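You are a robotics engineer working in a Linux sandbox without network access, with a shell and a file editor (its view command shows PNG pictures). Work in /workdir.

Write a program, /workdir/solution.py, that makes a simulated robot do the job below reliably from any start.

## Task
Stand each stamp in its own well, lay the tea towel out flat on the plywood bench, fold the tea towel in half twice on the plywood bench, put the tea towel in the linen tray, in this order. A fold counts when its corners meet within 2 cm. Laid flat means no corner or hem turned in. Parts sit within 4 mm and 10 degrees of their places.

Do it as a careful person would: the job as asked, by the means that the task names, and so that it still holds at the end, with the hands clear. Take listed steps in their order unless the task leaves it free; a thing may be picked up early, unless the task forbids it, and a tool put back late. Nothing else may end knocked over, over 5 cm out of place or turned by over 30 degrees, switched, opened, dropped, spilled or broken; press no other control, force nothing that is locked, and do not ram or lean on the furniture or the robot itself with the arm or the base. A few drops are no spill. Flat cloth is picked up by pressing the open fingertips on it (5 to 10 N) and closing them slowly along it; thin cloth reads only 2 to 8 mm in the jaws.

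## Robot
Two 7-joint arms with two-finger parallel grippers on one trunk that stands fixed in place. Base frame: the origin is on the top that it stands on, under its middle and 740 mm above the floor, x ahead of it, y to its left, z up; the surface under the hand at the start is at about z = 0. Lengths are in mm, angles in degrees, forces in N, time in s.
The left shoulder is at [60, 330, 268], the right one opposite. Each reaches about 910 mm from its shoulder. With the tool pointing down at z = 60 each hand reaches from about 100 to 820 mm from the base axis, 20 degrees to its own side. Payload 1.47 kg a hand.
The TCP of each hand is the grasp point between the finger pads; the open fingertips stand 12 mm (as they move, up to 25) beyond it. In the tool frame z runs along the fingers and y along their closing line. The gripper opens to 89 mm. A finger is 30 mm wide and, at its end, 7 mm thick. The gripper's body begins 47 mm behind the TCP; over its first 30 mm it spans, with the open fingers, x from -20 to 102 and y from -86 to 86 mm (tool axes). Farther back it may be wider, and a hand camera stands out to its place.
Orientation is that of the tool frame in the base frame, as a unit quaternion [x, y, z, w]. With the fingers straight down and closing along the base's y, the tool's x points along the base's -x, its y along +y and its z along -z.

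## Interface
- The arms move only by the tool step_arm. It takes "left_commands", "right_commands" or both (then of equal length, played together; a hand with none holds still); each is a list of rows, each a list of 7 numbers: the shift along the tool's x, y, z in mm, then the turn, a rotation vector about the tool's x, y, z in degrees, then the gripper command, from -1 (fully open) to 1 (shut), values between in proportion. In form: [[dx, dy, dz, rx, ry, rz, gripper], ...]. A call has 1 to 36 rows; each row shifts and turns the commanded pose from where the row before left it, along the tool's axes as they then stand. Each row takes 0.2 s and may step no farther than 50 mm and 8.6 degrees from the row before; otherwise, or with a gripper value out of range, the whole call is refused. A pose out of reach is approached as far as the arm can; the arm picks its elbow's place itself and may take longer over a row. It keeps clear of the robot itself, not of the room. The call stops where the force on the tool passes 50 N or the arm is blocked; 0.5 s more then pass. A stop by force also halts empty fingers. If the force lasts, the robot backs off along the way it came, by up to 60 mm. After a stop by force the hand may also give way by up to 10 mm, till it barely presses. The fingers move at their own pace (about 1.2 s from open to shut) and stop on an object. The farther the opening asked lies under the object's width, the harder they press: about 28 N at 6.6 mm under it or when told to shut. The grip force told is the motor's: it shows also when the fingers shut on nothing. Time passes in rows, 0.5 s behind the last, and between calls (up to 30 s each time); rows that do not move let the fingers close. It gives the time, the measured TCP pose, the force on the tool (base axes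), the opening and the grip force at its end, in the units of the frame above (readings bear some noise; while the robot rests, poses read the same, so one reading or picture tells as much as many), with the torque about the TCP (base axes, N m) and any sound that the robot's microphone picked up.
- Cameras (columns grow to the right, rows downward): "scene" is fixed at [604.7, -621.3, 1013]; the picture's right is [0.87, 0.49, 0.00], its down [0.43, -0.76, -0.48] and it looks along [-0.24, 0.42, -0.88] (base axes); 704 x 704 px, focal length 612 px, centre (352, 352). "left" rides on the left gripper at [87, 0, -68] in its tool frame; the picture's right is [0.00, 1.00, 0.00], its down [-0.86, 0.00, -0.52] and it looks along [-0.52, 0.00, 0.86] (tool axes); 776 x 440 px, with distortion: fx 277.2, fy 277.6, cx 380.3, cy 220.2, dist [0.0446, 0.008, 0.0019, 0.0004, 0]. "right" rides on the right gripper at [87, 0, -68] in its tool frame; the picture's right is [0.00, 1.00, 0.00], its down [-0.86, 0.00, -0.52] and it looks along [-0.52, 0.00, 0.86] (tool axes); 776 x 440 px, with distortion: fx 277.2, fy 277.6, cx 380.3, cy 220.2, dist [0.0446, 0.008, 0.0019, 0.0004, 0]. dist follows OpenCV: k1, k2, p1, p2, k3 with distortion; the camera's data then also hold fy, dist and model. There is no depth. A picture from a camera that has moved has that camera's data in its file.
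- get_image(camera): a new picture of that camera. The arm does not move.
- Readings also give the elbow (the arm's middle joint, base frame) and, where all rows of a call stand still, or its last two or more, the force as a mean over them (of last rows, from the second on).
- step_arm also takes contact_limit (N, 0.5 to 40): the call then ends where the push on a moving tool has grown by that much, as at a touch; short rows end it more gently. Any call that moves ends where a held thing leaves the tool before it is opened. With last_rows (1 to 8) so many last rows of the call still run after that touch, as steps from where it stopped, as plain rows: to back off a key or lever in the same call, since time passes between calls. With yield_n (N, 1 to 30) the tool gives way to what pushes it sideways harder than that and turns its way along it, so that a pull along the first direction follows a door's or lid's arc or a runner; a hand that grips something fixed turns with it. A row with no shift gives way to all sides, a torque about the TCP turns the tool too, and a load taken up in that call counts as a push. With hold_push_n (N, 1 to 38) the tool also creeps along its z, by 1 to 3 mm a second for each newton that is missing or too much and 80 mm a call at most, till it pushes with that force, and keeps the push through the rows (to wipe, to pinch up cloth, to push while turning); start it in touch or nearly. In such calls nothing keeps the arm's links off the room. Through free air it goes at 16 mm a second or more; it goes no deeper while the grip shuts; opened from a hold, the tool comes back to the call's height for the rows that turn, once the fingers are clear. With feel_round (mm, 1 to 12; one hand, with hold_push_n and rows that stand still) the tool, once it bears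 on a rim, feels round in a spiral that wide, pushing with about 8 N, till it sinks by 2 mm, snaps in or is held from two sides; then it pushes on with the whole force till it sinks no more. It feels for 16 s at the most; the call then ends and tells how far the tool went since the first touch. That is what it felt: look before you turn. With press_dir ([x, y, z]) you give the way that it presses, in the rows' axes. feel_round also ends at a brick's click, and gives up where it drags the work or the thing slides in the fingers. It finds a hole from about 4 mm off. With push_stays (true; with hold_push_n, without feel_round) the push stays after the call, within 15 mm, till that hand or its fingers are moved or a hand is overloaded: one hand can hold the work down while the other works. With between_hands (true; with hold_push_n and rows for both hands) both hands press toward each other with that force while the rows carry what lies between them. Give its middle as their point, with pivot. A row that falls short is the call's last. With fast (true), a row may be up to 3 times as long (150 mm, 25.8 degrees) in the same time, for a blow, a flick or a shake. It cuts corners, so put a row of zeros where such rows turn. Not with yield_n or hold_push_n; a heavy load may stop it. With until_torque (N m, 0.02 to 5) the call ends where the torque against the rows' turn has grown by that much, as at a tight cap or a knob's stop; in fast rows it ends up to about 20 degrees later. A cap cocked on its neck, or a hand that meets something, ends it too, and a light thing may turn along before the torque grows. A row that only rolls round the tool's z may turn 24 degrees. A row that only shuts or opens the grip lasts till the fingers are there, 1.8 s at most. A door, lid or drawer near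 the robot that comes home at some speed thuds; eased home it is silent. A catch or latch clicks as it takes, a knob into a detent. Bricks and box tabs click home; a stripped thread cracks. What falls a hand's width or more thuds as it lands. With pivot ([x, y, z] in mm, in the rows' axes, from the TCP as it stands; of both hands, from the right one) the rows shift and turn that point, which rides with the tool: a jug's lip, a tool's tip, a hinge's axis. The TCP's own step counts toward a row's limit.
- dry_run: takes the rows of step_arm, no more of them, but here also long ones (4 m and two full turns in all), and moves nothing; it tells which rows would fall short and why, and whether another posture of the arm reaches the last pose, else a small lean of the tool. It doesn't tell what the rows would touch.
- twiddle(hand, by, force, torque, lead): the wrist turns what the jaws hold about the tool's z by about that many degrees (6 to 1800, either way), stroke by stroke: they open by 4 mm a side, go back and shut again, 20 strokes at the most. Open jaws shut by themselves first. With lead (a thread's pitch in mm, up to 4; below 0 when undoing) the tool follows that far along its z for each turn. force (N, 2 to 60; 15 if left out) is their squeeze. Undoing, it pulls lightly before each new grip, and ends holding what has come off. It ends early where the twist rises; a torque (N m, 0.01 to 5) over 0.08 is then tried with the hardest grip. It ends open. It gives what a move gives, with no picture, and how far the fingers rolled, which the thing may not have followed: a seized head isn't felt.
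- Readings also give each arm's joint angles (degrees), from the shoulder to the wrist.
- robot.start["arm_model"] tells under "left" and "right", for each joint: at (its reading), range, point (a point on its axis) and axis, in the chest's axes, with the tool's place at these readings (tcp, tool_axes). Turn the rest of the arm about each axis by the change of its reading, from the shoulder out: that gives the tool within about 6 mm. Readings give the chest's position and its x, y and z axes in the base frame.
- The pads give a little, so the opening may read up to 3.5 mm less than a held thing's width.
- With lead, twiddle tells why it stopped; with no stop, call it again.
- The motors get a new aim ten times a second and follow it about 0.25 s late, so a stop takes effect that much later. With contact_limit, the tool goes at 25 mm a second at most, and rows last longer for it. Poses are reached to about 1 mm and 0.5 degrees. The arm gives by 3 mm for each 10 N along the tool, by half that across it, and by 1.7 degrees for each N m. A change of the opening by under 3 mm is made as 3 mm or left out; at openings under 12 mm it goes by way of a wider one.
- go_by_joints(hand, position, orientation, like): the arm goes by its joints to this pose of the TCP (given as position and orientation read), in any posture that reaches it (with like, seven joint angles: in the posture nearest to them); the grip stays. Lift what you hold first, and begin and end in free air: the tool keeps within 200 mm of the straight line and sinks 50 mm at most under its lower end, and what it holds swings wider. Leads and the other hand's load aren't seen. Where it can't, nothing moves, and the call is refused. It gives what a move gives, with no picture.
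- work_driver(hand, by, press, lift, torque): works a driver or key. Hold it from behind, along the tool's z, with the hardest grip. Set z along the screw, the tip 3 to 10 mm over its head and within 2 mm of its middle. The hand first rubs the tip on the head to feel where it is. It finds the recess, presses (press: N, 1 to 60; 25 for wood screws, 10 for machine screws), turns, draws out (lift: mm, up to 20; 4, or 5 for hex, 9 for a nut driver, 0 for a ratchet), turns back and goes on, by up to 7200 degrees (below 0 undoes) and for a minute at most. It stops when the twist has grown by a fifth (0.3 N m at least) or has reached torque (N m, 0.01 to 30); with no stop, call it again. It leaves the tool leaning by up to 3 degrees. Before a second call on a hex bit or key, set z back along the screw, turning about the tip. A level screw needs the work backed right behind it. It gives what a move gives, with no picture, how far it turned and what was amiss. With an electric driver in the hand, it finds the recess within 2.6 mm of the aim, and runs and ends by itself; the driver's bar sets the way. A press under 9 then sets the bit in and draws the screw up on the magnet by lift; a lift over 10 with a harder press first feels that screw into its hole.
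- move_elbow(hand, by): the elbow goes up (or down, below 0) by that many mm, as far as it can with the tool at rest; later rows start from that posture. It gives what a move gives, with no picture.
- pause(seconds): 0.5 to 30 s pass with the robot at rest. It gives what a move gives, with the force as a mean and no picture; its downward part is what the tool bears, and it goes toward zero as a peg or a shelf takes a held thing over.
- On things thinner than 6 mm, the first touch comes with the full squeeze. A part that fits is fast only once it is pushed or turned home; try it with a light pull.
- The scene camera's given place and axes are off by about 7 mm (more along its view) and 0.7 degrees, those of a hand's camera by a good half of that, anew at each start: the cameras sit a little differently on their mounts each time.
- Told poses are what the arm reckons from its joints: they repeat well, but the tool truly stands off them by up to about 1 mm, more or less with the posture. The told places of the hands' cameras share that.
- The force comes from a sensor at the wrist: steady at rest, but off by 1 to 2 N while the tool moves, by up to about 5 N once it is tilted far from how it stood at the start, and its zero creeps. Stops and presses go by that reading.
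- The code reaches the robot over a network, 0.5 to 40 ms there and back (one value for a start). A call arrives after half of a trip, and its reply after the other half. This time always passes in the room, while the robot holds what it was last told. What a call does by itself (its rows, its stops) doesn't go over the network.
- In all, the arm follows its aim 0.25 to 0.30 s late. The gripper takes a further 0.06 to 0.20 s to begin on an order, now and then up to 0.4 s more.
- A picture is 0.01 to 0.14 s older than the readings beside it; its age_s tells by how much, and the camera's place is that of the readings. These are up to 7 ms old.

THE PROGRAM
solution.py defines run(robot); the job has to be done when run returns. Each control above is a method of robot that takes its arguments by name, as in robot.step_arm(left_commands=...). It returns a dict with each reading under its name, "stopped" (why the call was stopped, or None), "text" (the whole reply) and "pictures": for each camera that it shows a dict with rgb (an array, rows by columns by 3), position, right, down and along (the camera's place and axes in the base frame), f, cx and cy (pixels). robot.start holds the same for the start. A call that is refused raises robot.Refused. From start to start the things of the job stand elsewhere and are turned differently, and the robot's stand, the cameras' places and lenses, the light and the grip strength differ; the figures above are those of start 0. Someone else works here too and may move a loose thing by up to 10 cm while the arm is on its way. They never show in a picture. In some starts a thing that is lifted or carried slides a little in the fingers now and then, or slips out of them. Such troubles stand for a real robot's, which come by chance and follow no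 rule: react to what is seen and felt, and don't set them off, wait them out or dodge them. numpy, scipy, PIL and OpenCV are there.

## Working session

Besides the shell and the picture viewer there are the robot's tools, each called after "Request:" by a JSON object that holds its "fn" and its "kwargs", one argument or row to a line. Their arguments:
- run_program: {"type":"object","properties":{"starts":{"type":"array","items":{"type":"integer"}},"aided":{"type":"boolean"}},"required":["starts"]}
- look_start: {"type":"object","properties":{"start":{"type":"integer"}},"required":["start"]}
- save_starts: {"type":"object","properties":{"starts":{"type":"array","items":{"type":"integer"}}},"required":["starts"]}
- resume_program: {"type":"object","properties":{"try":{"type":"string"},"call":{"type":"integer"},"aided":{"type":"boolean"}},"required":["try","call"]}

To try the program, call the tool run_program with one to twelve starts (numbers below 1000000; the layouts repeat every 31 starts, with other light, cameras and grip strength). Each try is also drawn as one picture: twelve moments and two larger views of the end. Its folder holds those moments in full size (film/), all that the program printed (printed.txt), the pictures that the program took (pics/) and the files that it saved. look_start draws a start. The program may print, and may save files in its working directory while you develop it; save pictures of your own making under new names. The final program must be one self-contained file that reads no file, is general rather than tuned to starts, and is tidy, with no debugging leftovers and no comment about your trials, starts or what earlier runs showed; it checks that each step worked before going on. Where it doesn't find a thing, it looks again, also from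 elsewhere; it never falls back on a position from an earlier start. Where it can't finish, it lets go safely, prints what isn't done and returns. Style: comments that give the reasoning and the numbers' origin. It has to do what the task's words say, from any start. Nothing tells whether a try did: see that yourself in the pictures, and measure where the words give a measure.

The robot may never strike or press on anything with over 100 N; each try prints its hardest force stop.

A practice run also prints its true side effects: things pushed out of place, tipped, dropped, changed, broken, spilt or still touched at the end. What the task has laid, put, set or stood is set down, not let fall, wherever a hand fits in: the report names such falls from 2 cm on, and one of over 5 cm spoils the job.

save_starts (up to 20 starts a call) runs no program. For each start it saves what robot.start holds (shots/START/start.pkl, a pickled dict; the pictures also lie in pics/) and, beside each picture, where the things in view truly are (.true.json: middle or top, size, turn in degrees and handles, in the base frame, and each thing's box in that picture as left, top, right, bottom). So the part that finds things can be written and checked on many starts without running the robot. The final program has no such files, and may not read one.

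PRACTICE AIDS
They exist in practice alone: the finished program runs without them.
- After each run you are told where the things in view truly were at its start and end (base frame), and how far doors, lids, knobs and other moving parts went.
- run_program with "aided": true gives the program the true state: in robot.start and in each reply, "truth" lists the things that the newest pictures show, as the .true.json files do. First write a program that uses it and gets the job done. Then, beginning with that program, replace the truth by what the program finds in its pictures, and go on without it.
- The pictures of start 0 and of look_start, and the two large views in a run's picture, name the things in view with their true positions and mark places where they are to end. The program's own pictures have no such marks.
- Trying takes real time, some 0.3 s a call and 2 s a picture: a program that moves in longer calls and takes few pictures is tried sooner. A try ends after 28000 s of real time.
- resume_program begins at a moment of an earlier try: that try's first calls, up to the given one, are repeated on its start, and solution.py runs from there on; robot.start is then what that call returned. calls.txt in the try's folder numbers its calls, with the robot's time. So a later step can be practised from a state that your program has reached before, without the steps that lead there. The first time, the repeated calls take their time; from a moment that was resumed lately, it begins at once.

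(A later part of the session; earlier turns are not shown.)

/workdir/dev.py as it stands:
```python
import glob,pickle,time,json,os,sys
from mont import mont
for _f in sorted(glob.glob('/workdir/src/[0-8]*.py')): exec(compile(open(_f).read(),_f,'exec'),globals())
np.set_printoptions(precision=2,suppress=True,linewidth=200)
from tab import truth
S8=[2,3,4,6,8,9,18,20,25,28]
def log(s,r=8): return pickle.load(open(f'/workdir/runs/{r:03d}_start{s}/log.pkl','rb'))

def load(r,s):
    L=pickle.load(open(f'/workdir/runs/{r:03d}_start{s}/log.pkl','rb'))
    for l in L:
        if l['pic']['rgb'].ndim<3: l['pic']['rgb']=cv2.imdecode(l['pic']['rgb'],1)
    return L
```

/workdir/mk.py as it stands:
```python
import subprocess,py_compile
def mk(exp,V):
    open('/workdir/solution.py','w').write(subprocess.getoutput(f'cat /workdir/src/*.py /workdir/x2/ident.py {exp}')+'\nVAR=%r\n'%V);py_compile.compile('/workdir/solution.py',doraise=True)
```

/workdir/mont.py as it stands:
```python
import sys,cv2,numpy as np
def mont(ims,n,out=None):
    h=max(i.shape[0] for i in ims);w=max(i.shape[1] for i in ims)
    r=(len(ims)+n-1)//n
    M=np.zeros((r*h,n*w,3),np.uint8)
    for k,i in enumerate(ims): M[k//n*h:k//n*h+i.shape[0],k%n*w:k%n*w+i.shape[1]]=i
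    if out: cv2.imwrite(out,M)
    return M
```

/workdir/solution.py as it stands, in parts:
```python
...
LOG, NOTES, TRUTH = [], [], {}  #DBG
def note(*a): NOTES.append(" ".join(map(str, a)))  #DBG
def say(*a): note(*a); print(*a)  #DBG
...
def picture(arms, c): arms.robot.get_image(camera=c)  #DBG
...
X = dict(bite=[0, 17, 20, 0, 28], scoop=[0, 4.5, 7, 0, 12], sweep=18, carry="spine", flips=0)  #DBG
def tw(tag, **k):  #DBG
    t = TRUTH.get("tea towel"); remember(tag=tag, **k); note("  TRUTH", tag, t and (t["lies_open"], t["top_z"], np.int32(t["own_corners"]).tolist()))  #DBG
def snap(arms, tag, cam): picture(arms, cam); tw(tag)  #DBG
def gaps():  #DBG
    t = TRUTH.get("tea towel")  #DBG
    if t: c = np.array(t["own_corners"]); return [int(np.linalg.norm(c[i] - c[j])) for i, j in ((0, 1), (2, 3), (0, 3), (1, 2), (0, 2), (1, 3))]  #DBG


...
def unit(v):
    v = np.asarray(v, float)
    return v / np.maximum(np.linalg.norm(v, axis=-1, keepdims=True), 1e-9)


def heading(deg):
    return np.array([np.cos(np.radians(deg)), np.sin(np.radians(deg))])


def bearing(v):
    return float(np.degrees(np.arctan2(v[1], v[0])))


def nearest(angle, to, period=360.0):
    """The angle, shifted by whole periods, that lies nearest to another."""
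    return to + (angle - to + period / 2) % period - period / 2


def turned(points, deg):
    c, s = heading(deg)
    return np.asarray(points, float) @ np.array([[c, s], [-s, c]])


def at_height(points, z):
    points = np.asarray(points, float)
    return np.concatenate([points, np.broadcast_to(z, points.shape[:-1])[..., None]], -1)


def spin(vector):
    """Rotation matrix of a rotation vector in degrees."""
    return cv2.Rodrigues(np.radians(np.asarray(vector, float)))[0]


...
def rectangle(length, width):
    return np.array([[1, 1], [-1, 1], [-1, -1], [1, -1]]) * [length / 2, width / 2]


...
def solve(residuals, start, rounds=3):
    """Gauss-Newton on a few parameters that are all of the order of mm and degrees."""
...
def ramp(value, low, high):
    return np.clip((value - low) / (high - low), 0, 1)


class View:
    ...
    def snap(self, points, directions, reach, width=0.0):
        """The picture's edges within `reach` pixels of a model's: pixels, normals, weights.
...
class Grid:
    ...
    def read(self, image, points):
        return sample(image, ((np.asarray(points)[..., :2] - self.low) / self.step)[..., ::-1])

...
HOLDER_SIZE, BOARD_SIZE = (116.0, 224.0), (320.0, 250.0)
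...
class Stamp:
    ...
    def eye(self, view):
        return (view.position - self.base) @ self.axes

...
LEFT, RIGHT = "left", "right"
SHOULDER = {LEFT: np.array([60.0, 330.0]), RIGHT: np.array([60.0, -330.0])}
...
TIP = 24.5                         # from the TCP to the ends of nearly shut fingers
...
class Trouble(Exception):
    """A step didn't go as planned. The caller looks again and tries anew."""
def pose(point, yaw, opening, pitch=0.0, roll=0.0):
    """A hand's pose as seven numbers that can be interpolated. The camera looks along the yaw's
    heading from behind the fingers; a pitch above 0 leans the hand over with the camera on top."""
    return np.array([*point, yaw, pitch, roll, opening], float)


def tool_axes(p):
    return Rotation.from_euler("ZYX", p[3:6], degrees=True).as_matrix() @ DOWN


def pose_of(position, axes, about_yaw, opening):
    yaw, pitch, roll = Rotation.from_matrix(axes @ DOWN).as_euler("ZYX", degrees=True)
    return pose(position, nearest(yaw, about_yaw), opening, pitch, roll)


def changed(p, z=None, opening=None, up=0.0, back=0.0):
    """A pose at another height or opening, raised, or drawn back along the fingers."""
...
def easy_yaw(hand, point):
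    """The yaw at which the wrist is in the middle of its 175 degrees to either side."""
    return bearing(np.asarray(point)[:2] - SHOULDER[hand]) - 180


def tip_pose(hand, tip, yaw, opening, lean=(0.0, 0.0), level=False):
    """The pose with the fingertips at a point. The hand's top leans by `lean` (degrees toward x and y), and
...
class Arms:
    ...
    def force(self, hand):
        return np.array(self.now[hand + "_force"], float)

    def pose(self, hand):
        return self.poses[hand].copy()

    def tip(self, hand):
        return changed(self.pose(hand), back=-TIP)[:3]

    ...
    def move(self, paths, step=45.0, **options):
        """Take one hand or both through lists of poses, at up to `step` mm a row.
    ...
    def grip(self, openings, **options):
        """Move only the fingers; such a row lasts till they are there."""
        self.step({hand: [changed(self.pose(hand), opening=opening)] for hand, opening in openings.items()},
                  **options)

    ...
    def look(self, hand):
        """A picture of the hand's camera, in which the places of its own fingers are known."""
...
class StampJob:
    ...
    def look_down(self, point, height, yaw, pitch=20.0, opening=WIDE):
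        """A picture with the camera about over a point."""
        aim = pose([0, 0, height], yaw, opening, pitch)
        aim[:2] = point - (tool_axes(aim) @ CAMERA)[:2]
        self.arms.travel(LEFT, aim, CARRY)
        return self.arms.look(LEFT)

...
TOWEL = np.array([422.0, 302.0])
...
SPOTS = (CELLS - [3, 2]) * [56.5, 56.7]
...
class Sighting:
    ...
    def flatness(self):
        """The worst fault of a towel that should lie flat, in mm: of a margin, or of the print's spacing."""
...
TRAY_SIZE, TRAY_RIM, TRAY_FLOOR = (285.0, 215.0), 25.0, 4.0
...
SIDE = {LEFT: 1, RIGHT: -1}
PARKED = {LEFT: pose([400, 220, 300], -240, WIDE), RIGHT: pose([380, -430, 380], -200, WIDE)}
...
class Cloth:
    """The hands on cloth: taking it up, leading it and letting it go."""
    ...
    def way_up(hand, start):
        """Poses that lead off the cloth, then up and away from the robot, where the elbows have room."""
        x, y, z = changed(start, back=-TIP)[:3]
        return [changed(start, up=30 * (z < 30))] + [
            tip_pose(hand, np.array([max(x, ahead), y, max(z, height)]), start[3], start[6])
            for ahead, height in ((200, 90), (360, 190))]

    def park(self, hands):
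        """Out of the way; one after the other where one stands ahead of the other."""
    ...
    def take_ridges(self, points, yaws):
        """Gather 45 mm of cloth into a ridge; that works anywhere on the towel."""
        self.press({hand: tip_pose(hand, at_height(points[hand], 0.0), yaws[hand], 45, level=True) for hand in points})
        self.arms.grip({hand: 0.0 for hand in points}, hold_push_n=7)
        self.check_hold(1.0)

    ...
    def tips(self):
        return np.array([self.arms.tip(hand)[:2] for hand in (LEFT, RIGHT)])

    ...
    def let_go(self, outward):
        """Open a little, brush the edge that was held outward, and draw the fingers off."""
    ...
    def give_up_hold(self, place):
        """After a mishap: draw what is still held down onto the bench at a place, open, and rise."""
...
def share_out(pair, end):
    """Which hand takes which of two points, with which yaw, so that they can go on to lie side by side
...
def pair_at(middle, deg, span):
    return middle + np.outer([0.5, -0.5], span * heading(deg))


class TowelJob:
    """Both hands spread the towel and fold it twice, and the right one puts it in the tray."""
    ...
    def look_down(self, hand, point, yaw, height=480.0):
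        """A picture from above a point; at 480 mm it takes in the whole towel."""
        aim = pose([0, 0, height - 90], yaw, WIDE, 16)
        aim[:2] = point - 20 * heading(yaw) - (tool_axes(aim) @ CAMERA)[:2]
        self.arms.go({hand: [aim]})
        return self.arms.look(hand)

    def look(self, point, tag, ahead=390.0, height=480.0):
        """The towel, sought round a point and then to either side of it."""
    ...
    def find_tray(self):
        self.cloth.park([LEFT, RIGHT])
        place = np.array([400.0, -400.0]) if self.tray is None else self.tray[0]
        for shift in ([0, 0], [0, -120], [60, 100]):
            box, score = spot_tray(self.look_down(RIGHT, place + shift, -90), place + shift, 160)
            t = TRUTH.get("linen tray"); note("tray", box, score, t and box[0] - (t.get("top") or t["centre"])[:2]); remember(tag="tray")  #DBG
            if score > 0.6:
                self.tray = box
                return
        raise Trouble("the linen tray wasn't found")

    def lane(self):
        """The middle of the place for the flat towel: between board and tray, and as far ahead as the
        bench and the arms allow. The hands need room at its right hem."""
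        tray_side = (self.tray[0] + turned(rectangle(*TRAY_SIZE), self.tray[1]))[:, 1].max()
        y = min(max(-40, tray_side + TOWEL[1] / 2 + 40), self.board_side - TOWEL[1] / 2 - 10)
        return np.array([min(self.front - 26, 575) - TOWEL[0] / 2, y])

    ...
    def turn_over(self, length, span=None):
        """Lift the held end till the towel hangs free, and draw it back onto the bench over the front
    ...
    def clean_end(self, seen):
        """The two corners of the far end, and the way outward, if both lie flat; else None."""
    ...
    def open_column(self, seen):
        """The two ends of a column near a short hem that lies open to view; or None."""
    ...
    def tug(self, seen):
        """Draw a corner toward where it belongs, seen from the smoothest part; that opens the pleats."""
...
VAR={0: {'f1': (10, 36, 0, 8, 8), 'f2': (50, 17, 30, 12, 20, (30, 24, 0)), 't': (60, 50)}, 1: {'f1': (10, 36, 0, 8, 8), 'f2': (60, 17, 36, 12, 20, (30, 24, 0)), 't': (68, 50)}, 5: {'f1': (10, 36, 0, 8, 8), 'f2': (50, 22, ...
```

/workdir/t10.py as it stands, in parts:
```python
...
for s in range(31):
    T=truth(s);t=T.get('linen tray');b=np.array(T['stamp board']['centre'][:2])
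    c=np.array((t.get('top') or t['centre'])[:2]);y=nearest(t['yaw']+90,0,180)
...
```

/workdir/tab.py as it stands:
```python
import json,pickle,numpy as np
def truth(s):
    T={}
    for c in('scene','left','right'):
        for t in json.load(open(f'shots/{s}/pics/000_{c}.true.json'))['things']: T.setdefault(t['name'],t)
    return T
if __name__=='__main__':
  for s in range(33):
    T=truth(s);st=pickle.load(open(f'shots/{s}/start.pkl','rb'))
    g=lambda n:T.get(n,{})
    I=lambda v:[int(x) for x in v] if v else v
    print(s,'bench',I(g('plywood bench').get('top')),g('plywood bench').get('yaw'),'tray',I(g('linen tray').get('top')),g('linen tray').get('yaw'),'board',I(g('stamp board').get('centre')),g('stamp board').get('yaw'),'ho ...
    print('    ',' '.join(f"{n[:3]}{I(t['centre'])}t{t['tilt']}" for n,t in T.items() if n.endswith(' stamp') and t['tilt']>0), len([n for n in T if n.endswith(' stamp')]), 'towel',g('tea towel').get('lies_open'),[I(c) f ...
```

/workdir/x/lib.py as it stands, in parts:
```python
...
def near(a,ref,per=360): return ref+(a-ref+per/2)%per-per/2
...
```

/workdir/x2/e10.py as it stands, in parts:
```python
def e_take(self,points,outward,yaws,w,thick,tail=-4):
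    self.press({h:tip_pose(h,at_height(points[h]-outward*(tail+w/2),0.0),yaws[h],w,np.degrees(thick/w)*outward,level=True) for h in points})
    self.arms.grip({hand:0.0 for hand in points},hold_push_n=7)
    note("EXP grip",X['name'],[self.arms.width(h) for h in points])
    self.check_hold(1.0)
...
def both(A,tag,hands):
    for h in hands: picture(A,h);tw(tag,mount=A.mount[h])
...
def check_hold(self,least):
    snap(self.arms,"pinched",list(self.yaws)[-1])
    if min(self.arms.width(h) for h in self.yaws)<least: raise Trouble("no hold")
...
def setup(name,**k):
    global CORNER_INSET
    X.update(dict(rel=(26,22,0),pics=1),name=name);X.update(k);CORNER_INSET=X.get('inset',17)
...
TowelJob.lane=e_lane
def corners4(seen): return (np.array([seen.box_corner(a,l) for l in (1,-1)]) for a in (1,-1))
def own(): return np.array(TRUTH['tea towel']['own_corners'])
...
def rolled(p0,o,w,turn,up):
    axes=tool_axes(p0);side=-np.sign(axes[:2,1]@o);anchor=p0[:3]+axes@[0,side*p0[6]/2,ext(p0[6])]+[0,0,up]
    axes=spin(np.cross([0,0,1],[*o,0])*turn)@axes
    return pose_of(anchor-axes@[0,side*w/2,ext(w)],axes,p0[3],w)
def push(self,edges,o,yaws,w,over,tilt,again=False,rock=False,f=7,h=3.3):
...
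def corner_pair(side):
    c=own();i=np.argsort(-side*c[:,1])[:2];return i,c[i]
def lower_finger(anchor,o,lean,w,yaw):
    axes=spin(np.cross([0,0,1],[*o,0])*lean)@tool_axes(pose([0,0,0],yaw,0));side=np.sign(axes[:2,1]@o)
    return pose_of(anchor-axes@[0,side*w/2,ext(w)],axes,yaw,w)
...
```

```bash
cd /workdir && grep -h "EXP touch" runs/025_*/notes.txt | cut -c1-16; grep -h "EXP seen" runs/025_*/notes.txt | awk '{print $NF}' | uniq | tr '\n' ' '; cat fake.py f2.py | head -90; python -c "
from dev import *
st=pickle.load(open('shots/0/start.pkl','rb'));print(json.dumps(st['arm_model']['right'])[:1500]);print(truth(0)['tea towel']);print(truth(0)['plywood bench'])"
```

```text
EXP touch 16.148
EXP touch 16.543
EXP touch 21.591
EXP touch 17.747
EXP touch 22.082
EXP touch 18.527
EXP touch 18.206
EXP touch 17.458
EXP touch 14.020
EXP touch 17.835
604.5 655.5 556.5 657.0 603.0 654.0 604.5 652.5 604.5 553.5 607.5 603.0 # fake.py: run the experiment's later phases against a kinematic dummy, to catch plain errors
import sys,types,numpy as np
src=open('/workdir/solution.py').read();G={};exec(compile(src,'solution.py','exec'),G)
from dev import load,truth
globals().update({k:v for k,v in G.items() if k[0]!='_' and k!='load'})
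class A(G['Arms']):
    def __init__(s):
        s.poses={h:PARKED[h].copy() for h in PARKED};s.mount={h:np.zeros(6) for h in PARKED};s.now={'stopped':None};s.rowsn=0
        s.robot=types.SimpleNamespace(get_image=lambda camera:LOG.append({}))
    def width(s,h): return 4.0
    def step(s,paths,**o):
        for h,p in paths.items(): s.poses[h]=np.array(p[-1]);s.rowsn+=len(p)
        if '-v' in sys.argv: print(*[(h[0],np.int32(s.tip(h)).tolist(),np.int32(s.poses[h][3:]).tolist()) for h in paths])
    def raise_elbow(s,h): pass
from fake import *
a=A();T=TowelJob(a,[(np.array([406,305.]),0.0,BOARD_SIZE),(np.array([336,305.]),0.0,HOLDER_SIZE)]);T.tray=(np.array([386,-426.]),21,TRAY_SIZE);T.front=655
A.force=lambda s,h:np.array([0,0,7.]);a.now.update(left_torque=[0,0,0],right_torque=[0,0,0])
L=load(23,1);X.update(VAR[1]);LOG.append({})
def seen(tag):
    l=[l for l in L if l.get('tag')==tag][-1];TRUTH.update(l['truth']);return Sighting(View(l['pic'],l['mount']),T.boxes).trace(655,T.boxes+[T.tray])
G['setup']('F2');s=seen('F1');T.front=590
G['f2'](T,s,*X['f2']);print()
{"at": [37.37, -10.68, 1.91, 117.72, 0.38, 72.98, -140.82], "range": [[-175.0, 175.0], [-116.0, 118.0], [-175.0, 175.0], [-3.0, 181.0], [-175.0, 175.0], [-95.0, 178.0], [-175.0, 175.0]], "point": [[60.0, -330.0, 0.0], [60.0, -330.0, 0.0], [16.8, -363.0, 288.0], [56.7, -330.3, 297.7], [328.0, -108.9, 271.4], [328.0, -108.9, 271.4], [386.9, -60.9, 174.3]], "axis": [[0.0, 0.0, 1.0], [-0.607, 0.7947, 0.0], [-0.1473, -0.1125, 0.9827], [-0.6327, 0.7744, -0.0062], [0.7416, 0.6035, -0.2931], [-0.6312, 0.7756, 0.0001], [-0.0004, -0.0002, -1.0]], "slides": [false, false, false, false, false, false, false], "tcp": [386.9, -61.0, 24.6], "tool_axes": [[-1.0, 0.0007, 0.0004], [0.0007, 1.0, -0.0002], [-0.0004, -0.0002, -1.0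]]}
{'name': 'tea towel', 'centre': [419.0, -66.0, 10.0], 'corners': [[592.0, -134.0, 10.0], [516.0, 39.0, 1.0], [268.0, 23.0, 12.0], [289.0, -165.0, 4.0]], 'top_z': 46.0, 'own_corners': [[573.0, -75.0, 1.0], [534.0, 15.0, 29.0], [273.0, -16.0, 1.0], [298.0, -122.0, 1.0]], 'lies_open': 0.41, 'box': [326, 275, 488, 412]}
{'name': 'plywood bench', 'top': [186.0, -40.0, 0.0], 'size': [1290.0, 830.0], 'yaw': 90.0}
```

```bash
cd /workdir && cat > ik.py <<'E'
# offline arm model for the kinematic dummy
import pickle,numpy as np,cv2
M=pickle.load(open('/workdir/shots/0/start.pkl','rb'))['arm_model']
class Arm:
    def __init__(s,h):
        m=M[h];s.q0=np.array(m['at']);s.q=s.q0.copy();s.rg=np.array(m['range']);s.P=np.array(m['point'])+[0,0,268];s.W=np.array(m['axis']);s.W/=np.linalg.norm(s.W,axis=1)[:,None]
        s.t=np.array(m['tcp'])+[0,0,268];s.R=np.array(m['tool_axes']).T
    def fk(s,q):
        R=np.eye(3);t=np.zeros(3);P=[];W=[]
        for p,w,d in zip(s.P,s.W,np.radians(q-s.q0)):
            P.append(R@p+t);W.append(R@w);r=cv2.Rodrigues(w*d)[0];t=t+R@(p-r@p);R=R@r
        return R@s.t+t,R@s.R,np.array(P),np.array(W)
    def go(s,pos,axes,n=12):
        for i in range(n):
            t,R,P,W=s.fk(s.q);e=np.r_[pos-t,200*cv2.Rodrigues(axes@R.T)[0].ravel()]
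            J=np.r_[np.cross(W,t-P).T,200*W.T];free=np.ones(7)
            for k in range(2):
                Jf=J*free;dq=Jf.T@np.linalg.solve(Jf@Jf.T+60*np.eye(6),e)
                free=free*~(((s.q>=s.rg[:,1]-1)&(dq>0))|((s.q<=s.rg[:,0]+1)&(dq<0)))
            s.q=np.clip(s.q+np.clip(np.degrees(dq),-8,8),s.rg[:,0]+1,s.rg[:,1]-1)
            if np.linalg.norm(e)<.3: break
        t,R,P,W=s.fk(s.q);s.elbow=P[3];return np.linalg.norm(pos-t),np.degrees(np.linalg.norm(cv2.Rodrigues(axes@R.T)[0]))
    def raise_elbow(s):
        t0,R0=s.fk(s.q)[:2]
        for i in range(40):
            t,R,P,W=s.fk(s.q);J=np.r_[np.cross(W,t-P).T,200*W.T];n=np.linalg.svd(J)[2][-1];g=sum(n[k]*np.cross(W[k],P[3]-P[k])[2] for k in range(3))
            s.q=s.q+n*np.clip(g/20,-3,3);s.go(t0,R0,3)
E
cat > fake.py <<'E'
# fake.py: run the experiment's later phases against a kinematic dummy, to catch plain errors
import sys,types,numpy as np
src=open('/workdir/solution.py').read();G={};exec(compile(src,'solution.py','exec'),G)
from dev import load,truth
from ik import Arm
globals().update({k:v for k,v in G.items() if k[0]!='_' and k!='load'})
class A(G['Arms']):
    def __init__(s):
        s.poses={h:PARKED[h].copy() for h in PARKED};s.mount={h:np.zeros(6) for h in PARKED};s.now={'stopped':None};s.rowsn=0
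        s.robot=types.SimpleNamespace(get_image=lambda camera:LOG.append({}));s.k={h:Arm(h) for h in PARKED}
        for h in PARKED:
            t,R=s.k[h].fk(s.k[h].q)[:2];p0=pose_of(t,R,easy_yaw(h,t)+s.k[h].q[6]*SIDE[h],89)
            for u in np.linspace(0,1,40): p=p0+(PARKED[h]-p0)*u;s.k[h].go(p[:3],tool_axes(p))
    def width(s,h): return 4.0
    def step(s,paths,**o):
        bad={}
        for h,p in paths.items():
            for q in p:
                e=s.k[h].go(q[:3],tool_axes(q));el=s.k[h].elbow
                if e[0]>2 or e[1]>1.5 or el[0]<-100: bad[h]=(np.int32(changed(q,back=-TIP)[:6]).tolist(),np.int32(e).tolist(),np.int32(s.k[h].q).tolist(),np.int32(el).tolist())
            s.poses[h]=np.array(p[-1]);s.rowsn+=len(p)
        if '-v' in sys.argv: print(X.get('name'),*[(h[0],np.int32(s.tip(h)).tolist(),np.int32(s.poses[h][3:]).tolist(),np.int32(s.k[h].q[4:]).tolist(),np.int32(s.k[h].elbow).tolist()) for h in paths])
        if bad: print('   BAD',X.get('name'),bad)
    def raise_elbow(s,h): s.k[h].raise_elbow()
E
python - <<'E'
import re
s=open('/workdir/x2/e10.py').read()
def block(name):
    m=re.search(r'^def %s\(.*?(?=^\S)'%name,s,re.S|re.M);return m.group(0)
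keep=''.join(block(n) for n in 'e_take e_ridges both e_let_go check_hold setup corners4 own ext lever rolled push corner_pair lower_finger'.split())
open('/workdir/x2/base.py','w').write(keep+"Cloth.take_ridges=e_ridges;Cloth.let_go=e_let_go;Cloth.check_hold=check_hold\n")
E
cat > x2/e11.py <<'E'
def e_lane(self):
    tray_side=(self.tray[0]+turned(rectangle(*TRAY_SIZE),self.tray[1]))[:,1].max()
    return np.array([min(self.front-24,620)-213,min(max(-50,tray_side+TOWEL[1]/2+55),self.board_side-TOWEL[1]/2-20)])
TowelJob.lane=e_lane
def arcs(self,c=None):
    c=(own() if c is None else c).astype(float);d=c[:,0]-self.front
    c[:,0]=np.where((d>-3)&(c[:,2]<0),np.hypot(d,c[:,2]-1),d);return c
def state(self,tag):
    c=arcs(self);c=c[np.lexsort((-c[:,1],c[:,0]<-150))];g=sorted(gaps());say("EXP",tag,str(np.int32(c).tolist()).replace(' ',''),g[:2] if g[-1]>200 else g[-1])
def peek(self,tag):
    picture(self.arms,"scene");tw(tag);state(self,tag)
def slide(self,points,by,w,f):
    C,A=self.cloth,self.arms;grips={h:tip_pose(h,at_height(p,4.0),-180,w,level=True) for h,p in points.items()}
    if all(np.abs(A.pose(h)-g)[:6].max()<90 for h,g in grips.items()): A.go({h:[changed(g,up=25)] for h,g in grips.items()})
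    else:
        C.park(list(SIDE));A.go({h:C.way_up(h,g)[::-1] for h,g in grips.items()})
    A.move({h:[changed(g,up=2)] for h,g in grips.items()},6.0,contact_limit=f);A.step({h:[A.pose(h)]*4 for h in grips},hold_push_n=f)
    n=int(max(np.linalg.norm(b) for b in by.values())/5)+1
    A.step({h:[A.pose(h)+[*by[h]*k,0,0,0,0,0] for k in [*np.linspace(0,1,n+1)[1:],1,1]] for h in grips},hold_push_n=f)
    note("EXP slid",[(A.force(h),A.pose(h)[2]) for h in grips]);A.move({h:[changed(A.pose(h),up=30)] for h in grips},10.0)
def side(h): return np.array([0.,SIDE[h]])
def under(h,x,y,z,w,lean=55): return lower_finger(np.array([x,y,z]),side(h),lean,w,-180)
def held(h,p,z,lean=55,roll=0,fwd=0,turn=0):
    axes=spin([0,0,turn])@spin([0,fwd,0])@spin(np.cross([0,0,1],[*side(h),0])*lean)@tool_axes(pose([0,0,0],-180-SIDE[h]*roll,0))
    return pose_of(at_height(p,z)-TIP*axes[:,2],axes,-180-SIDE[h]*roll+turn,0)
def take_corners(self,ys,bite,deep):
    C,A=self.cloth,self.arms;x=self.front+24;P=lambda d,z,w:{h:under(h,x,y+SIDE[h]*d,z,w) for h,y in ys.items()}
    way=lambda *st:{h:[p[h] for p in st] for h in ys}
    up={h:changed(A.pose(h),z=max(A.pose(h)[2],130)) for h in ys}
    A.go(way(up,{h:tip_pose(h,np.array([x-50,y+SIDE[h]*70,130]),-180,75,25*side(h)) for h,y in ys.items()},P(20,45,75)),30.0)
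    e=A.move(way(P(20,deep,75)),12.0,contact_limit=6)
    if e: say("EXP down",e[:40],[A.tip(h) for h in ys])
    both(A,"beside",list(ys)[:1]);A.go(way(P(-bite,deep,75)),8.0)
    A.move(way(P(-bite,-12,45),P(-bite,-2,22),P(-bite,0,12),{h:changed(p,opening=0) for h,p in P(-bite,0,4).items()}),4.0);A.grip({h:0.0 for h in ys});both(A,"held",ys)
    for h in ys:
        C.yaws[h]=-180;j=(own()-A.tip(h))@tool_axes(A.pose(h));say("EXP face",h[0],A.width(h),str(np.int32(j[np.linalg.norm(j,axis=1)<70]).tolist()).replace(' ',''))
    if min(A.width(h) for h in ys)<1: raise Trouble("corner not held")
def carry(self,stations,step):
    self.arms.go({h:[held(h,st[0][i],*st[1:]) for st in stations] for i,h in enumerate(SIDE)},step)
def drop_corners(self,w=16,turn=0,rise=0):
    A=self.arms;both(A,"laid",SIDE);o={h:turned(side(h),turn) for h in SIDE}
    A.step({h:[rolled(changed(A.pose(h),opening=3),-o[h],k,0,0) for k in (w,)*4] for h in SIDE})
    A.move({h:[A.pose(h)+[*o[h]*34,34*rise,0,0,0,0]] for h in SIDE},6.0);both(A,"open",[LEFT])
    A.move({h:[changed(A.pose(h),up=70)] for h in SIDE},20.0);self.cloth.yaws={}
def f1(self,over,bite,roll,low):
    C,A=self.cloth,self.arms;F=self.front;c=arcs(self);far=np.argsort(-c[:,0])[:2];far=far[np.argsort(-c[far,1])];near=np.argsort(c[:,0])[:2]
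    y=self.lane()[1];m=c[far,1].mean();dy=np.clip(y-m,-20,20)
    slide(self,{h:np.array([F+c[i,0]-50,c[i,1]-SIDE[h]*45]) for h,i in zip(SIDE,far)},{h:np.array([over-c[i,0],dy]) for h,i in zip(SIDE,far)},50,4)
    peek(self,"out");c=arcs(self)
    take_corners(self,{h:c[i,1] for h,i in zip(SIDE,far)},bite,-42)
    S=C.tips();a=c[far,0].mean()-24;L=422-a;span=S[0,1]-S[1,1]-4;m=S[:,1].mean();at=lambda b:pair_at([F-b,m],90,span)
    carry(self,[(S,20,55,0),(at(0),90,55,roll*.5,-5),(at(30),220,60,roll,-10),(at(20),340,60,roll,-20),(at(0),L+14,60,roll,-30),(at(-28),L+14,60,roll,-35)],30.0)
    both(A,"hang",["left"]);b=L-over-72
    carry(self,[(at(-28),L-75,60,roll,-30),(at(70),L-110,60,roll,-10),(at(180),255,55,roll,5),(at(b),170,50,roll,25)],20.0);both(A,"back",SIDE);state(self,"back")
    fold=211-arcs(self)[near,0].mean();carry(self,[(at(fold+40),188,55,roll,8),(at(fold),192,55,roll,0)],15.0);both(A,"apex",SIDE)
    n=arcs(self)[near];n=n[np.argsort(-n[:,1])];T=np.array([[F+n[i,0]+1-(c[far[i],0]-24),n[:,1].mean()+SIDE[h]*(span+3)/2] for i,h in enumerate(SIDE)]);note("EXP aim",T.tolist())
    S=C.tips();D=(T-S)[:,0].mean()
    carry(self,[(S+(T-S)*k,low+D*z,55,roll*r) for k,z,r in ((.2,.78,1),(.5,.47,.7),(.8,.17,.3),(.95,.03,0),(1,0,0))],14.0)
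    drop_corners(self);peek(self,"F1")
def slide_test(self,f,two):
    F=self.front;c=arcs(self);l=c[:,1].max();r=c[:,1].min() if two else l-150;x=F+c[:,0].mean()-45
    pts={LEFT:np.array([x,l-45]),RIGHT:np.array([x,r+45])} if two else {LEFT:np.array([x,l-75])}
    for d in (-40,40):
        slide(self,pts,{h:np.array([d,0.]) for h in pts},50 if two else 80,f);pts={h:p+[d,0] for h,p in pts.items()};peek(self,"slid%d f%d"%(d,f))
def f2(self,seen,bite,more,low,leanL,rel):
    C,A=self.cloth,self.arms;F=self.front;far,near=corners4(seen);hi,a=corner_pair(-1);lowi,_=corner_pair(1);m=a.mean(0)[:2]
    bar=bearing(m-near[1]);along=heading(bar);o=heading(bar-90)
    push(self,{LEFT:near[1]+along*16},o,{LEFT:nearest(bar,-360)},44,0.5,np.zeros((2,2)),h=3.0)
    if A.width(LEFT)<1: raise Trouble("spine not held")
    yl=C.yaws[LEFT];A.go({LEFT:[tip_pose(LEFT,A.tip(LEFT)+[0,0,5],yl,0)]},5.0);state(self,"spine");c=arcs(self)
    take_corners(self,{RIGHT:c[hi,1].mean()},bite,-42)
    inj=(own()[hi]-A.tip(RIGHT))@tool_axes(A.pose(RIGHT));S=C.tips();b=-inj[:,2].mean();o=np.array([0,-1.]);lean=55
    def aim():
        n=arcs(self)[lowi,:2].mean(0);r=np.array([F+24+n[0]-c[hi,0].mean(),n[1]-(b+low-12)+more])
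        d=unit(n-c[hi,:2].mean(0));back=turned(d,90);q=(S[0]-S[1])@back;return np.array([r+back*q-d*(30-b),r])
    T=aim();top=np.linalg.norm(T-S,axis=1).mean()/2;C.yaws={LEFT:yl,RIGHT:-180}
    def go(T,way):
        A.go({h:[tip_pose(h,at_height(S[i]+(T[i]-S[i])*s,z0+top*z),C.yaws[h],0,o*l[i]) for s,z,z0,*l in way] for i,h in enumerate(SIDE)},14.0)
    go(T,((.01,.08,6,0,lean-3),(.08,.25,6,-5,45),(.22,.52,6,-12,38),(.4,.83,6,-20,30),(.5,.9,8,-22,25)));both(A,"apex",SIDE)
    T=aim();go(T,((.6,.85,10,-25,15),(.8,.5,10,-25,0),(.95,.15,low,-leanL,-15),(1,0,low,-leanL,-20)))
    note("EXP lean",[A.pose(h)[3:6] for h in SIDE]);setup('F2',rel=rel,pics=2);C.let_go(-o);peek(self,"F2")
def t7(self,seen,bite,roll,lean,strip):
    C,A=self.cloth,self.arms;F=self.front;c=arcs(self);far,near=corners4(seen);ys={LEFT:np.median(c[:,1]),RIGHT:far[1,1]}
    C.park(list(SIDE));take_corners(self,ys,bite,-42);S=C.tips();span=S[0,1]-S[1,1]-2;m=S.mean(0);L=208-(c[:,0].mean()-24);top=L+TRAY_RIM+18
    carry(self,[(S,20,55,0),(S-[25,0],70,55,roll*.4),(S-[85,0],150,55,roll*.8),(S-[130,0],top,55,roll)],20.0);both(A,"hang",SIDE)
    mid,yaw,_=self.tray;u=heading(yaw);mid=mid+turned([0,8],yaw);at=lambda s:pair_at(mid+u*s,yaw+90,span);end=L-108;far=ramp(np.linalg.norm(at(end)[0]-SHOULDER[LEFT]),780,900)
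    fw=lambda s:25*ramp(mid[0]+s,330,200)
    s0=-170 if strip else -118
    carry(self,[(at(s0),top,50,roll,fw(s0),yaw)],25.0);picture(A,"scene");tw("over")
    first=[(at(s0),L+10,50,roll,fw(s0),yaw),(at(-95),L-6,50,roll,fw(-95),yaw)] if strip else [(at(s0+6),L+12,50,roll,fw(s0),yaw),(at(-85),L-12,50,roll,fw(-85),yaw)]
    carry(self,first+[(at(end-130),L*.66,50,roll,fw(end-130),yaw),(at(end-60),70,45,roll*.5,-15*far,yaw),(at(end-12),32,lean,0,-22*far,yaw)],14.0)
    e=A.move({h:[held(h,at(end)[i],15,lean,0,-22*far,yaw)] for i,h in enumerate(SIDE)},5.0,contact_limit=4)
    if e: say("EXP tray touch",[A.tip(h) for h in SIDE])
    drop_corners(self,12,yaw,1/np.tan(np.radians(lean)))
def e_run(self):
    self.find_tray();point=np.array([400.0,-80.0]);k=0
    for n in range(7):
        try:
            seen=self.look(point,"S");lane,t=self.lane(),TRUTH.get("tea towel")
            note("EXP seen",round(seen.flatness(),1),t and (t["lies_open"],gaps()),lane,self.front)
            if seen.flatness()<14 or t['lies_open']>.985: break
            setup('clean',inset=25);end,(pair,cell)=self.clean_end(seen),self.open_column(seen)
            if end:
                points,yaws=share_out(end[0],lane-[TOWEL[0]/2,0]);kind,w=X['over'] if k==0 else ('take',38);k+=1
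                if kind=='take': e_take(self.cloth,points,end[1],yaws,w,1.8)
                else: push(self,points,end[1],yaws,w,0.5,np.zeros((2,2)),h=1.5);self.cloth.check_hold(1.0)
                self.turn_over(TOWEL[0]-20-(w-38)/2*(kind=='take'))
            elif pair:
                note("EXP dirty",cell);setup('dirty',rel=(30,0,0))
                self.cloth.take_ridges(*share_out(pair,lane-[150,0]))
                self.turn_over(TOWEL[0]/2+abs(SPOTS[cell,0])-10,280)
            else:
                note("EXP tug");setup('tug',rel=(30,0,0));self.tug(seen);point=seen.box[0];continue
            point=lane
        except Trouble as trouble:
            note("EXP trouble",str(trouble)[:80]);self.cloth.give_up_hold(self.lane()-[120,0])
    if TRUTH['tea towel']['lies_open']<.97: return
    try:
        state(self,"flat %s %d"%(X['over'],k))
        setup('F1');f1(self,*X['f1'])
        if X['test'][0]==1: slide_test(self,X['test'][1],True)
        seen=self.look(self.lane(),"F1",self.front-130,420)
        setup('F2');f2(self,seen,*X['f2']);p=self.cloth.tips().mean(0)-[0,70]
        if X['test'][0]==2: slide_test(self,X['test'][1],False)
        seen=self.look(p,"F2",p[0],380)
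        setup('T');t7(self,seen,*X['t'])
        self.cloth.park([LEFT,RIGHT]);self.look_down(RIGHT,self.tray[0],-90);tw("T",top=self.tray[0]);state(self,"T")
    except Trouble as trouble:
        say("EXP trouble",X['name'],str(trouble)[:80]);snap(self.arms,"trouble","scene");self.cloth.give_up_hold(self.lane())
TowelJob.run=e_run
E
cat > m11.py <<'E'
from mk import mk
L=[0,1,5,18,22,26,30,31,32,36,49,57];V={}
for i,s in enumerate(L):
    V[s]=dict(over=[('take',38),('take',54),('push',32),('push',42)][i%4],f1=([30,26][i//6],20,[80,45][i%2],6),test=(i%3,[2,4,7,4][i//3]),f2=(20,6,14,20,(30,24,0)),t=(20,[70,35][i//2%2],40,i%2))
mk('x2/base.py x2/e11.py',V);print(L)
E
python m11.py && cat > f3.py <<'E'
from fake import *
G['say']=lambda *a:None
for s in map(int,sys.argv[1].split(',')):
    print('start',s);t=truth(s);b=np.array(t['stamp board']['centre'][:2]);a=A()
    T=TowelJob(a,[(b,0.0,BOARD_SIZE),(b-[70,0],0.0,HOLDER_SIZE)]);T.tray=(np.array(t['linen tray']['top'][:2]),nearest(t['linen tray']['yaw']+90,0,180),TRAY_SIZE);F=T.front=b[0]+199
    A.force=lambda s,h:np.array([0,0,7.]);a.now.update(left_torque=[0,0,0],right_torque=[0,0,0]);X.update(VAR[0]);LOG.append({});y=T.lane()[1]
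    def put(c): TRUTH['tea towel']=dict(own_corners=c,lies_open=1,top_z=1)
    put([[F-28,y+151,1],[F-450,y+151,1],[F-450,y-151,1],[F-28,y-151,1]])
    def st(self,tag):
        if tag=='out': put([[F+30,y+151,1],[F-392,y+151,1],[F-392,y-151,1],[F+30,y-151,1]])
        if tag=='back': put([[F+30,y+151,1],[F+30,y+151,1],[F+30,y-151,1],[F+30,y-151,1]])
    G['state']=st;G['setup']('F1');G['f1'](T,*X['f1']);G['setup']('slide');G['slide_test'](T,3,True);T.cloth.park(list(SIDE))
    G['corners4']=lambda s:(np.array([[F,y+151],[F,y-151]]),np.array([[F-180,y+151],[F-180,y-151]]))
    G['setup']('F2');G['f2'](T,None,*X['f2']);put([[F+30,y+151,1]]*4);G['corners4']=lambda s:(np.array([[F,y+151],[F,y]]),None)
    G['setup']('slide');G['slide_test'](T,3,False);G['setup']('T');G['t7'](T,None,*X['t']);G['setup']('park');T.cloth.park(list(SIDE))
E
python f3.py 0,1,18,7,12,20,27
```

```text
[0, 1, 5, 18, 22, 26, 30, 31, 32, 36, 49, 57]
start 0
   BAD slide {'right': ([380, -430, 355, -200, 0, 0], [111, 25], [-21, 45, -91, -2, 91, 159, 0], [232, -454, 475])}
   BAD T {'right': ([629, -43, 72, -180, 0, -54], [51, 19], [3, 95, -47, -2, 102, 103, 0], [350, -353, 204])}
   BAD T {'right': ([629, -43, -14, -180, 0, -54], [48, 17], [3, 104, -39, -2, 95, 96, -7], [335, -347, 156])}
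   BAD T {'right': ([629, -3, -14, -180, 0, -54], [46, 16], [7, 104, -37, -2, 93, 92, -5], [335, -326, 155])}
   BAD T {'right': ([629, -29, 1, -180, 0, -54], [48, 17], [4, 102, -37, -2, 92, 96, -5], [338, -337, 162])}
   BAD T {'right': ([629, -29, 1, -180, 0, -54], [48, 17], [4, 102, -37, -2, 92, 96, -5], [338, -337, 162])}
   BAD T {'right': ([499, -29, 245, -122, 50, -26], [95, 33], [8, 75, -39, -2, 92, 124, -52], [355, -321, 299])}
   BAD T {'right': ([292, -511, 245, -108, 38, -36], [105, 16], [-49, 73, -72, -2, 90, 172, -120], [206, -579, 335])}
   BAD T {'right': ([478, -439, 32, -158, 0, -40], [62, 20], [-32, 93, -66, -2, 92, 137, -46], [279, -527, 227])}
   BAD T {'right': ([490, -435, 15, -158, 0, -40], [58, 19], [-31, 95, -66, -2, 92, 134, -45], [281, -523, 220])}
   BAD T {'right': ([488, -431, 17, -158, 0, -39], [59, 19], [-31, 95, -66, -2, 92, 135, -45], [282, -522, 221])}
   BAD T {'right': ([501, -463, 58, -158, 0, -39], [49, 15], [-33, 90, -66, -2, 92, 137, -45], [276, -533, 245])}
   BAD T {'right': ([501, -463, 128, -158, 0, -39], [48, 14], [-34, 83, -64, -2, 92, 142, -41], [276, -533, 279])}
   BAD park {'right': ([380, -430, 355, -200, 0, 0], [111, 25], [-21, 45, -91, -2, 91, 159, 0], [232, -454, 475])}
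start 1
   BAD F2 {'right': ([679, 167, 49, -179, 22, 3], [4, 0], [46, 81, -18, 18, 0, 66, 45], [275, -124, 263])}
   BAD slide {'right': ([380, -430, 355, -200, 0, 0], [111, 25], [-21, 45, -91, -2, 91, 159, 0], [232, -454, 475])}
   BAD T {'right': ([679, 10, 72, -180, 0, -54], [31, 11], [7, 95, -50, -2, 105, 90, 2], [351, -330, 207])}
   BAD T {'right': ([679, 10, -14, -180, 0, -54], [27, 9], [8, 103, -43, -2, 99, 84, -4], [337, -324, 161])}
   BAD T {'right': ([679, 50, -14, -180, 0, -54], [24, 7], [12, 103, -40, -2, 96, 79, -2], [335, -302, 158])}
   BAD T {'right': ([679, 25, 1, -180, 0, -54], [27, 9], [10, 102, -37, -2, 93, 83, -2], [338, -312, 164])}
   BAD T {'right': ([679, 25, 1, -180, 0, -54], [27, 9], [10, 102, -37, -2, 93, 83, -2], [338, -312, 164])}
   BAD T {'right': ([549, 25, 245, -122, 50, -26], [70, 25], [12, 77, -42, -2, 94, 113, -50], [355, -302, 295])}
   BAD T {'right': ([371, -450, 245, -94, 46, -22], [94, 18], [-40, 74, -53, -2, 90, 165, -110], [254, -550, 314])}
   BAD T {'right': ([552, -365, 32, -154, 0, -40], [41, 14], [-22, 92, -62, -2, 92, 129, -39], [311, -484, 229])}
   BAD T {'right': ([563, -360, 15, -154, 0, -40], [37, 13], [-21, 94, -63, -2, 92, 127, -39], [312, -481, 222])}
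   BAD T {'right': ([562, -357, 17, -154, 0, -39], [38, 13], [-21, 94, -63, -2, 92, 127, -39], [313, -480, 223])}
   BAD T {'right': ([576, -388, 58, -154, 0, -39], [29, 9], [-24, 89, -63, -2, 92, 129, -39], [308, -492, 245])}
   BAD T {'right': ([576, -388, 128, -154, 0, -39], [27, 8], [-24, 83, -61, -2, 93, 133, -35], [308, -493, 278])}
   BAD park {'right': ([380, -430, 355, -200, 0, 0], [111, 25], [-21, 45, -91, -2, 91, 159, 0], [232, -454, 475])}
start 18
   BAD F2 {'left': ([391, 14, 96, -360, 0, -25], [2, 0], [98, -2, -60, 142, 38, 28, -174], [102, 307, 561])}
   BAD F2 {'right': ([579, 124, 45, -179, 4, 16], [4, 0], [49, 78, -14, 18, 0, 91, 44], [264, -114, 278])}
   BAD slide {'right': ([380, -430, 355, -200, 0, 0], [111, 25], [-21, 45, -91, -2, 91, 159, 0], [232, -454, 475])}
   BAD T {'right': ([579, -32, 72, -180, 0, -54], [70, 25], [4, 95, -45, -2, 100, 108, 0], [350, -343, 202])}
   BAD T {'right': ([579, -32, -14, -180, 0, -54], [65, 24], [4, 105, -38, -2, 94, 101, -7], [333, -339, 151])}
   BAD T {'right': ([579, 7, -14, -180, 0, -54], [63, 23], [9, 105, -37, -2, 93, 97, -5], [333, -318, 151])}
   BAD T {'right': ([579, -17, 1, -180, 0, -54], [66, 24], [6, 103, -36, -2, 92, 101, -5], [337, -330, 159])}
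   BAD T {'right': ([579, -17, 1, -180, 0, -54], [66, 24], [6, 103, -36, -2, 92, 101, -5], [337, -330, 159])}
   BAD T {'right': ([449, -17, 245, -122, 50, -26], [114, 39], [11, 74, -39, -2, 92, 128, -49], [353, -303, 306])}
   BAD T {'right': ([207, -444, 244, -124, 30, -47], [199, 19], [-51, 75, -71, -2, 94, 177, -104], [198, -586, 326])}
   BAD T {'right': ([404, -406, 32, -169, 0, -39], [113, 33], [-34, 97, -63, -2, 92, 144, -40], [270, -531, 206])}
   BAD T {'right': ([416, -403, 15, -169, 0, -39], [106, 32], [-33, 99, -63, -2, 92, 141, -40], [271, -527, 198])}
   BAD T {'right': ([415, -400, 17, -168, 0, -39], [107, 32], [-33, 98, -63, -2, 92, 141, -40], [272, -526, 199])}
   BAD T {'right': ([421, -433, 58, -168, 0, -39], [100, 29], [-36, 93, -63, -2, 92, 144, -40], [265, -541, 226])}
   BAD T {'right': ([421, -433, 128, -168, 0, -39], [103, 27], [-36, 85, -61, -2, 92, 149, -35], [269, -541, 266])}
   BAD park {'right': ([380, -430, 355, -200, 0, 0], [111, 25], [-21, 45, -91, -2, 91, 159, 0], [232, -454, 475])}
   BAD park {'left': ([393, -105, 218, -192, 0, 0], [5, 1], [48, 58, 21, 26, 162, -94, -134], [228, 111, 379])}
start 7
   BAD F2 {'left': ([490, -207, 7, -360, -1, 12], [8, 1], [56, 75, -6, 27, -2, 84, -125], [229, 86, 291])}
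   BAD F2 {'left': ([490, -207, 7, -360, -1, 12], [8, 1], [56, 75, -7, 27, -1, 84, -125], [229, 86, 291])}
   BAD T {'left': ([559, -422, 31, -175, 22, 39], [43, 4], [56, 89, 5, 21, 0, 29, 49], [217, 82, 216])}
   BAD T {'left': ([571, -421, 14, -175, 22, 39], [55, 5], [56, 89, 5, 21, 0, 29, 48], [215, 81, 216])}
   BAD T {'left': ([570, -424, 17, -175, 22, 39], [58, 5], [57, 89, 5, 21, 0, 29, 48], [214, 80, 216])}
   BAD T {'left': ([568, -402, 44, -175, 22, 39], [4, 0], [53, 89, 7, 18, 0, 27, 47], [229, 90, 216])}
   BAD park {'left': ([400, 220, 275, -240, 0, 0], [126, 31], [14, 56, -79, -2, 79, 154, -44], [315, 318, 420])}
start 12
   BAD F2 {'right': ([579, 112, 44, -179, 3, 17], [18, 1], [48, 79, -14, 19, 0, 93, 44], [268, -117, 273])}
   BAD slide {'right': ([380, -430, 355, -200, 0, 0], [111, 25], [-21, 45, -91, -2, 91, 159, 0], [232, -454, 475])}
   BAD T {'right': ([579, -43, 72, -180, 0, -54], [70, 26], [3, 95, -45, -2, 99, 109, 0], [349, -349, 201])}
   BAD T {'right': ([579, -43, -14, -180, 0, -54], [65, 24], [3, 105, -38, -2, 94, 102, -8], [333, -345, 151])}
   BAD T {'right': ([579, -3, -14, -180, 0, -54], [64, 23], [7, 105, -37, -2, 93, 98, -6], [333, -324, 151])}
   BAD T {'right': ([579, -29, 1, -180, 0, -54], [66, 24], [5, 103, -37, -2, 92, 102, -6], [336, -336, 158])}
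   BAD T {'right': ([579, -29, 1, -180, 0, -54], [66, 24], [5, 103, -37, -2, 92, 102, -6], [336, -336, 158])}
   BAD T {'right': ([449, -29, 245, -122, 50, -26], [116, 39], [10, 74, -39, -2, 92, 130, -49], [354, -310, 306])}
   BAD T {'right': ([216, -520, 244, -108, 30, -47], [139, 16], [-50, 72, -104, -2, 93, 177, -143], [196, -574, 368])}
   BAD T {'right': ([394, -429, 32, -153, 0, -39], [99, 28], [-33, 96, -71, -2, 92, 146, -55], [273, -532, 219])}
   BAD T {'right': ([405, -424, 15, -153, 0, -39], [93, 27], [-32, 97, -71, -2, 92, 144, -54], [275, -527, 211])}
   BAD T {'right': ([403, -420, 17, -153, 0, -39], [95, 28], [-32, 97, -70, -2, 92, 144, -54], [276, -526, 211])}
   BAD T {'right': ([419, -451, 58, -153, 0, -39], [83, 24], [-34, 92, -70, -2, 92, 146, -54], [271, -537, 240])}
   BAD T {'right': ([419, -451, 128, -153, 0, -39], [85, 22], [-34, 84, -68, -2, 92, 152, -50], [273, -537, 277])}
   BAD park {'right': ([380, -430, 355, -200, 0, 0], [111, 25], [-21, 45, -91, -2, 91, 159, 0], [232, -454, 475])}
start 20
start 27
   BAD F2 {'right': ([679, 195, 35, -180, 25, 0], [2, 0], [48, 82, -19, 19, 1, 59, 48], [270, -119, 254])}
   BAD slide {'right': ([380, -430, 355, -200, 0, 0], [111, 25], [-21, 45, -91, -2, 91, 159, 0], [232, -454, 475])}
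   BAD T {'right': ([679, 39, 72, -180, 0, -54], [29, 10], [10, 95, -51, -2, 106, 87, 3], [351, -316, 207])}
   BAD T {'right': ([679, 39, -14, -180, 0, -54], [25, 8], [11, 103, -43, -2, 99, 80, -3], [337, -311, 161])}
   BAD T {'right': ([679, 79, -14, -180, 0, -54], [21, 6], [15, 104, -40, -2, 97, 75, 0], [333, -290, 158])}
   BAD T {'right': ([679, 53, 1, -180, 0, -54], [24, 8], [12, 102, -38, -2, 94, 80, -1], [337, -299, 164])}
   BAD T {'right': ([679, 53, 1, -180, 0, -54], [24, 8], [12, 102, -38, -2, 94, 80, -1], [337, -299, 164])}
   BAD T {'right': ([549, 53, 245, -122, 50, -26], [67, 24], [14, 77, -43, -2, 95, 110, -48], [353, -289, 296])}
   BAD T {'right': ([318, -322, 245, -143, 46, -22], [230, 49], [-35, 69, -37, -2, 95, 160, -51], [278, -522, 330])}
   BAD T {'right': ([501, -404, 31, -204, 5, -40], [114, 39], [-34, 96, -53, -2, 92, 127, -14], [272, -528, 204])}
   BAD T {'left': ([555, -310, 14, -204, 5, 39], [36, 4], [36, 82, 24, 26, 16, 54, 3], [284, 134, 260]), 'right': ([512, -409, 14, -204, 5, -40], [108, 38], [-34, 98, -53, -2, 92, 124, -15], [270, -528, 196])}
   BAD T {'left': ([554, -313, 17, -204, 5, 39], [46, 5], [33, 83, 36, 26, 1, 53, 7], [288, 139, 260]), 'right': ([513, -405, 17, -204, 5, -40], [108, 38], [-34, 97, -53, -2, 92, 124, -14], [272, -526, 197])}
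   BAD T {'left': ([555, -310, 22, -204, 5, 39], [8, 1], [34, 84, 37, 26, 1, 55, 7], [286, 136, 254]), 'right': ([499, -436, 58, -204, 5, -40], [109, 37], [-38, 93, -53, -2, 92, 129, -14], [262, -543, 221])}
   BAD T {'right': ([499, -436, 128, -204, 5, -40], [110, 36], [-37, 84, -52, -2, 92, 134, -8], [268, -542, 263])}
   BAD park {'right': ([380, -430, 355, -200, 0, 0], [111, 25], [-21, 45, -91, -2, 91, 159, 0], [232, -454, 475])}
```

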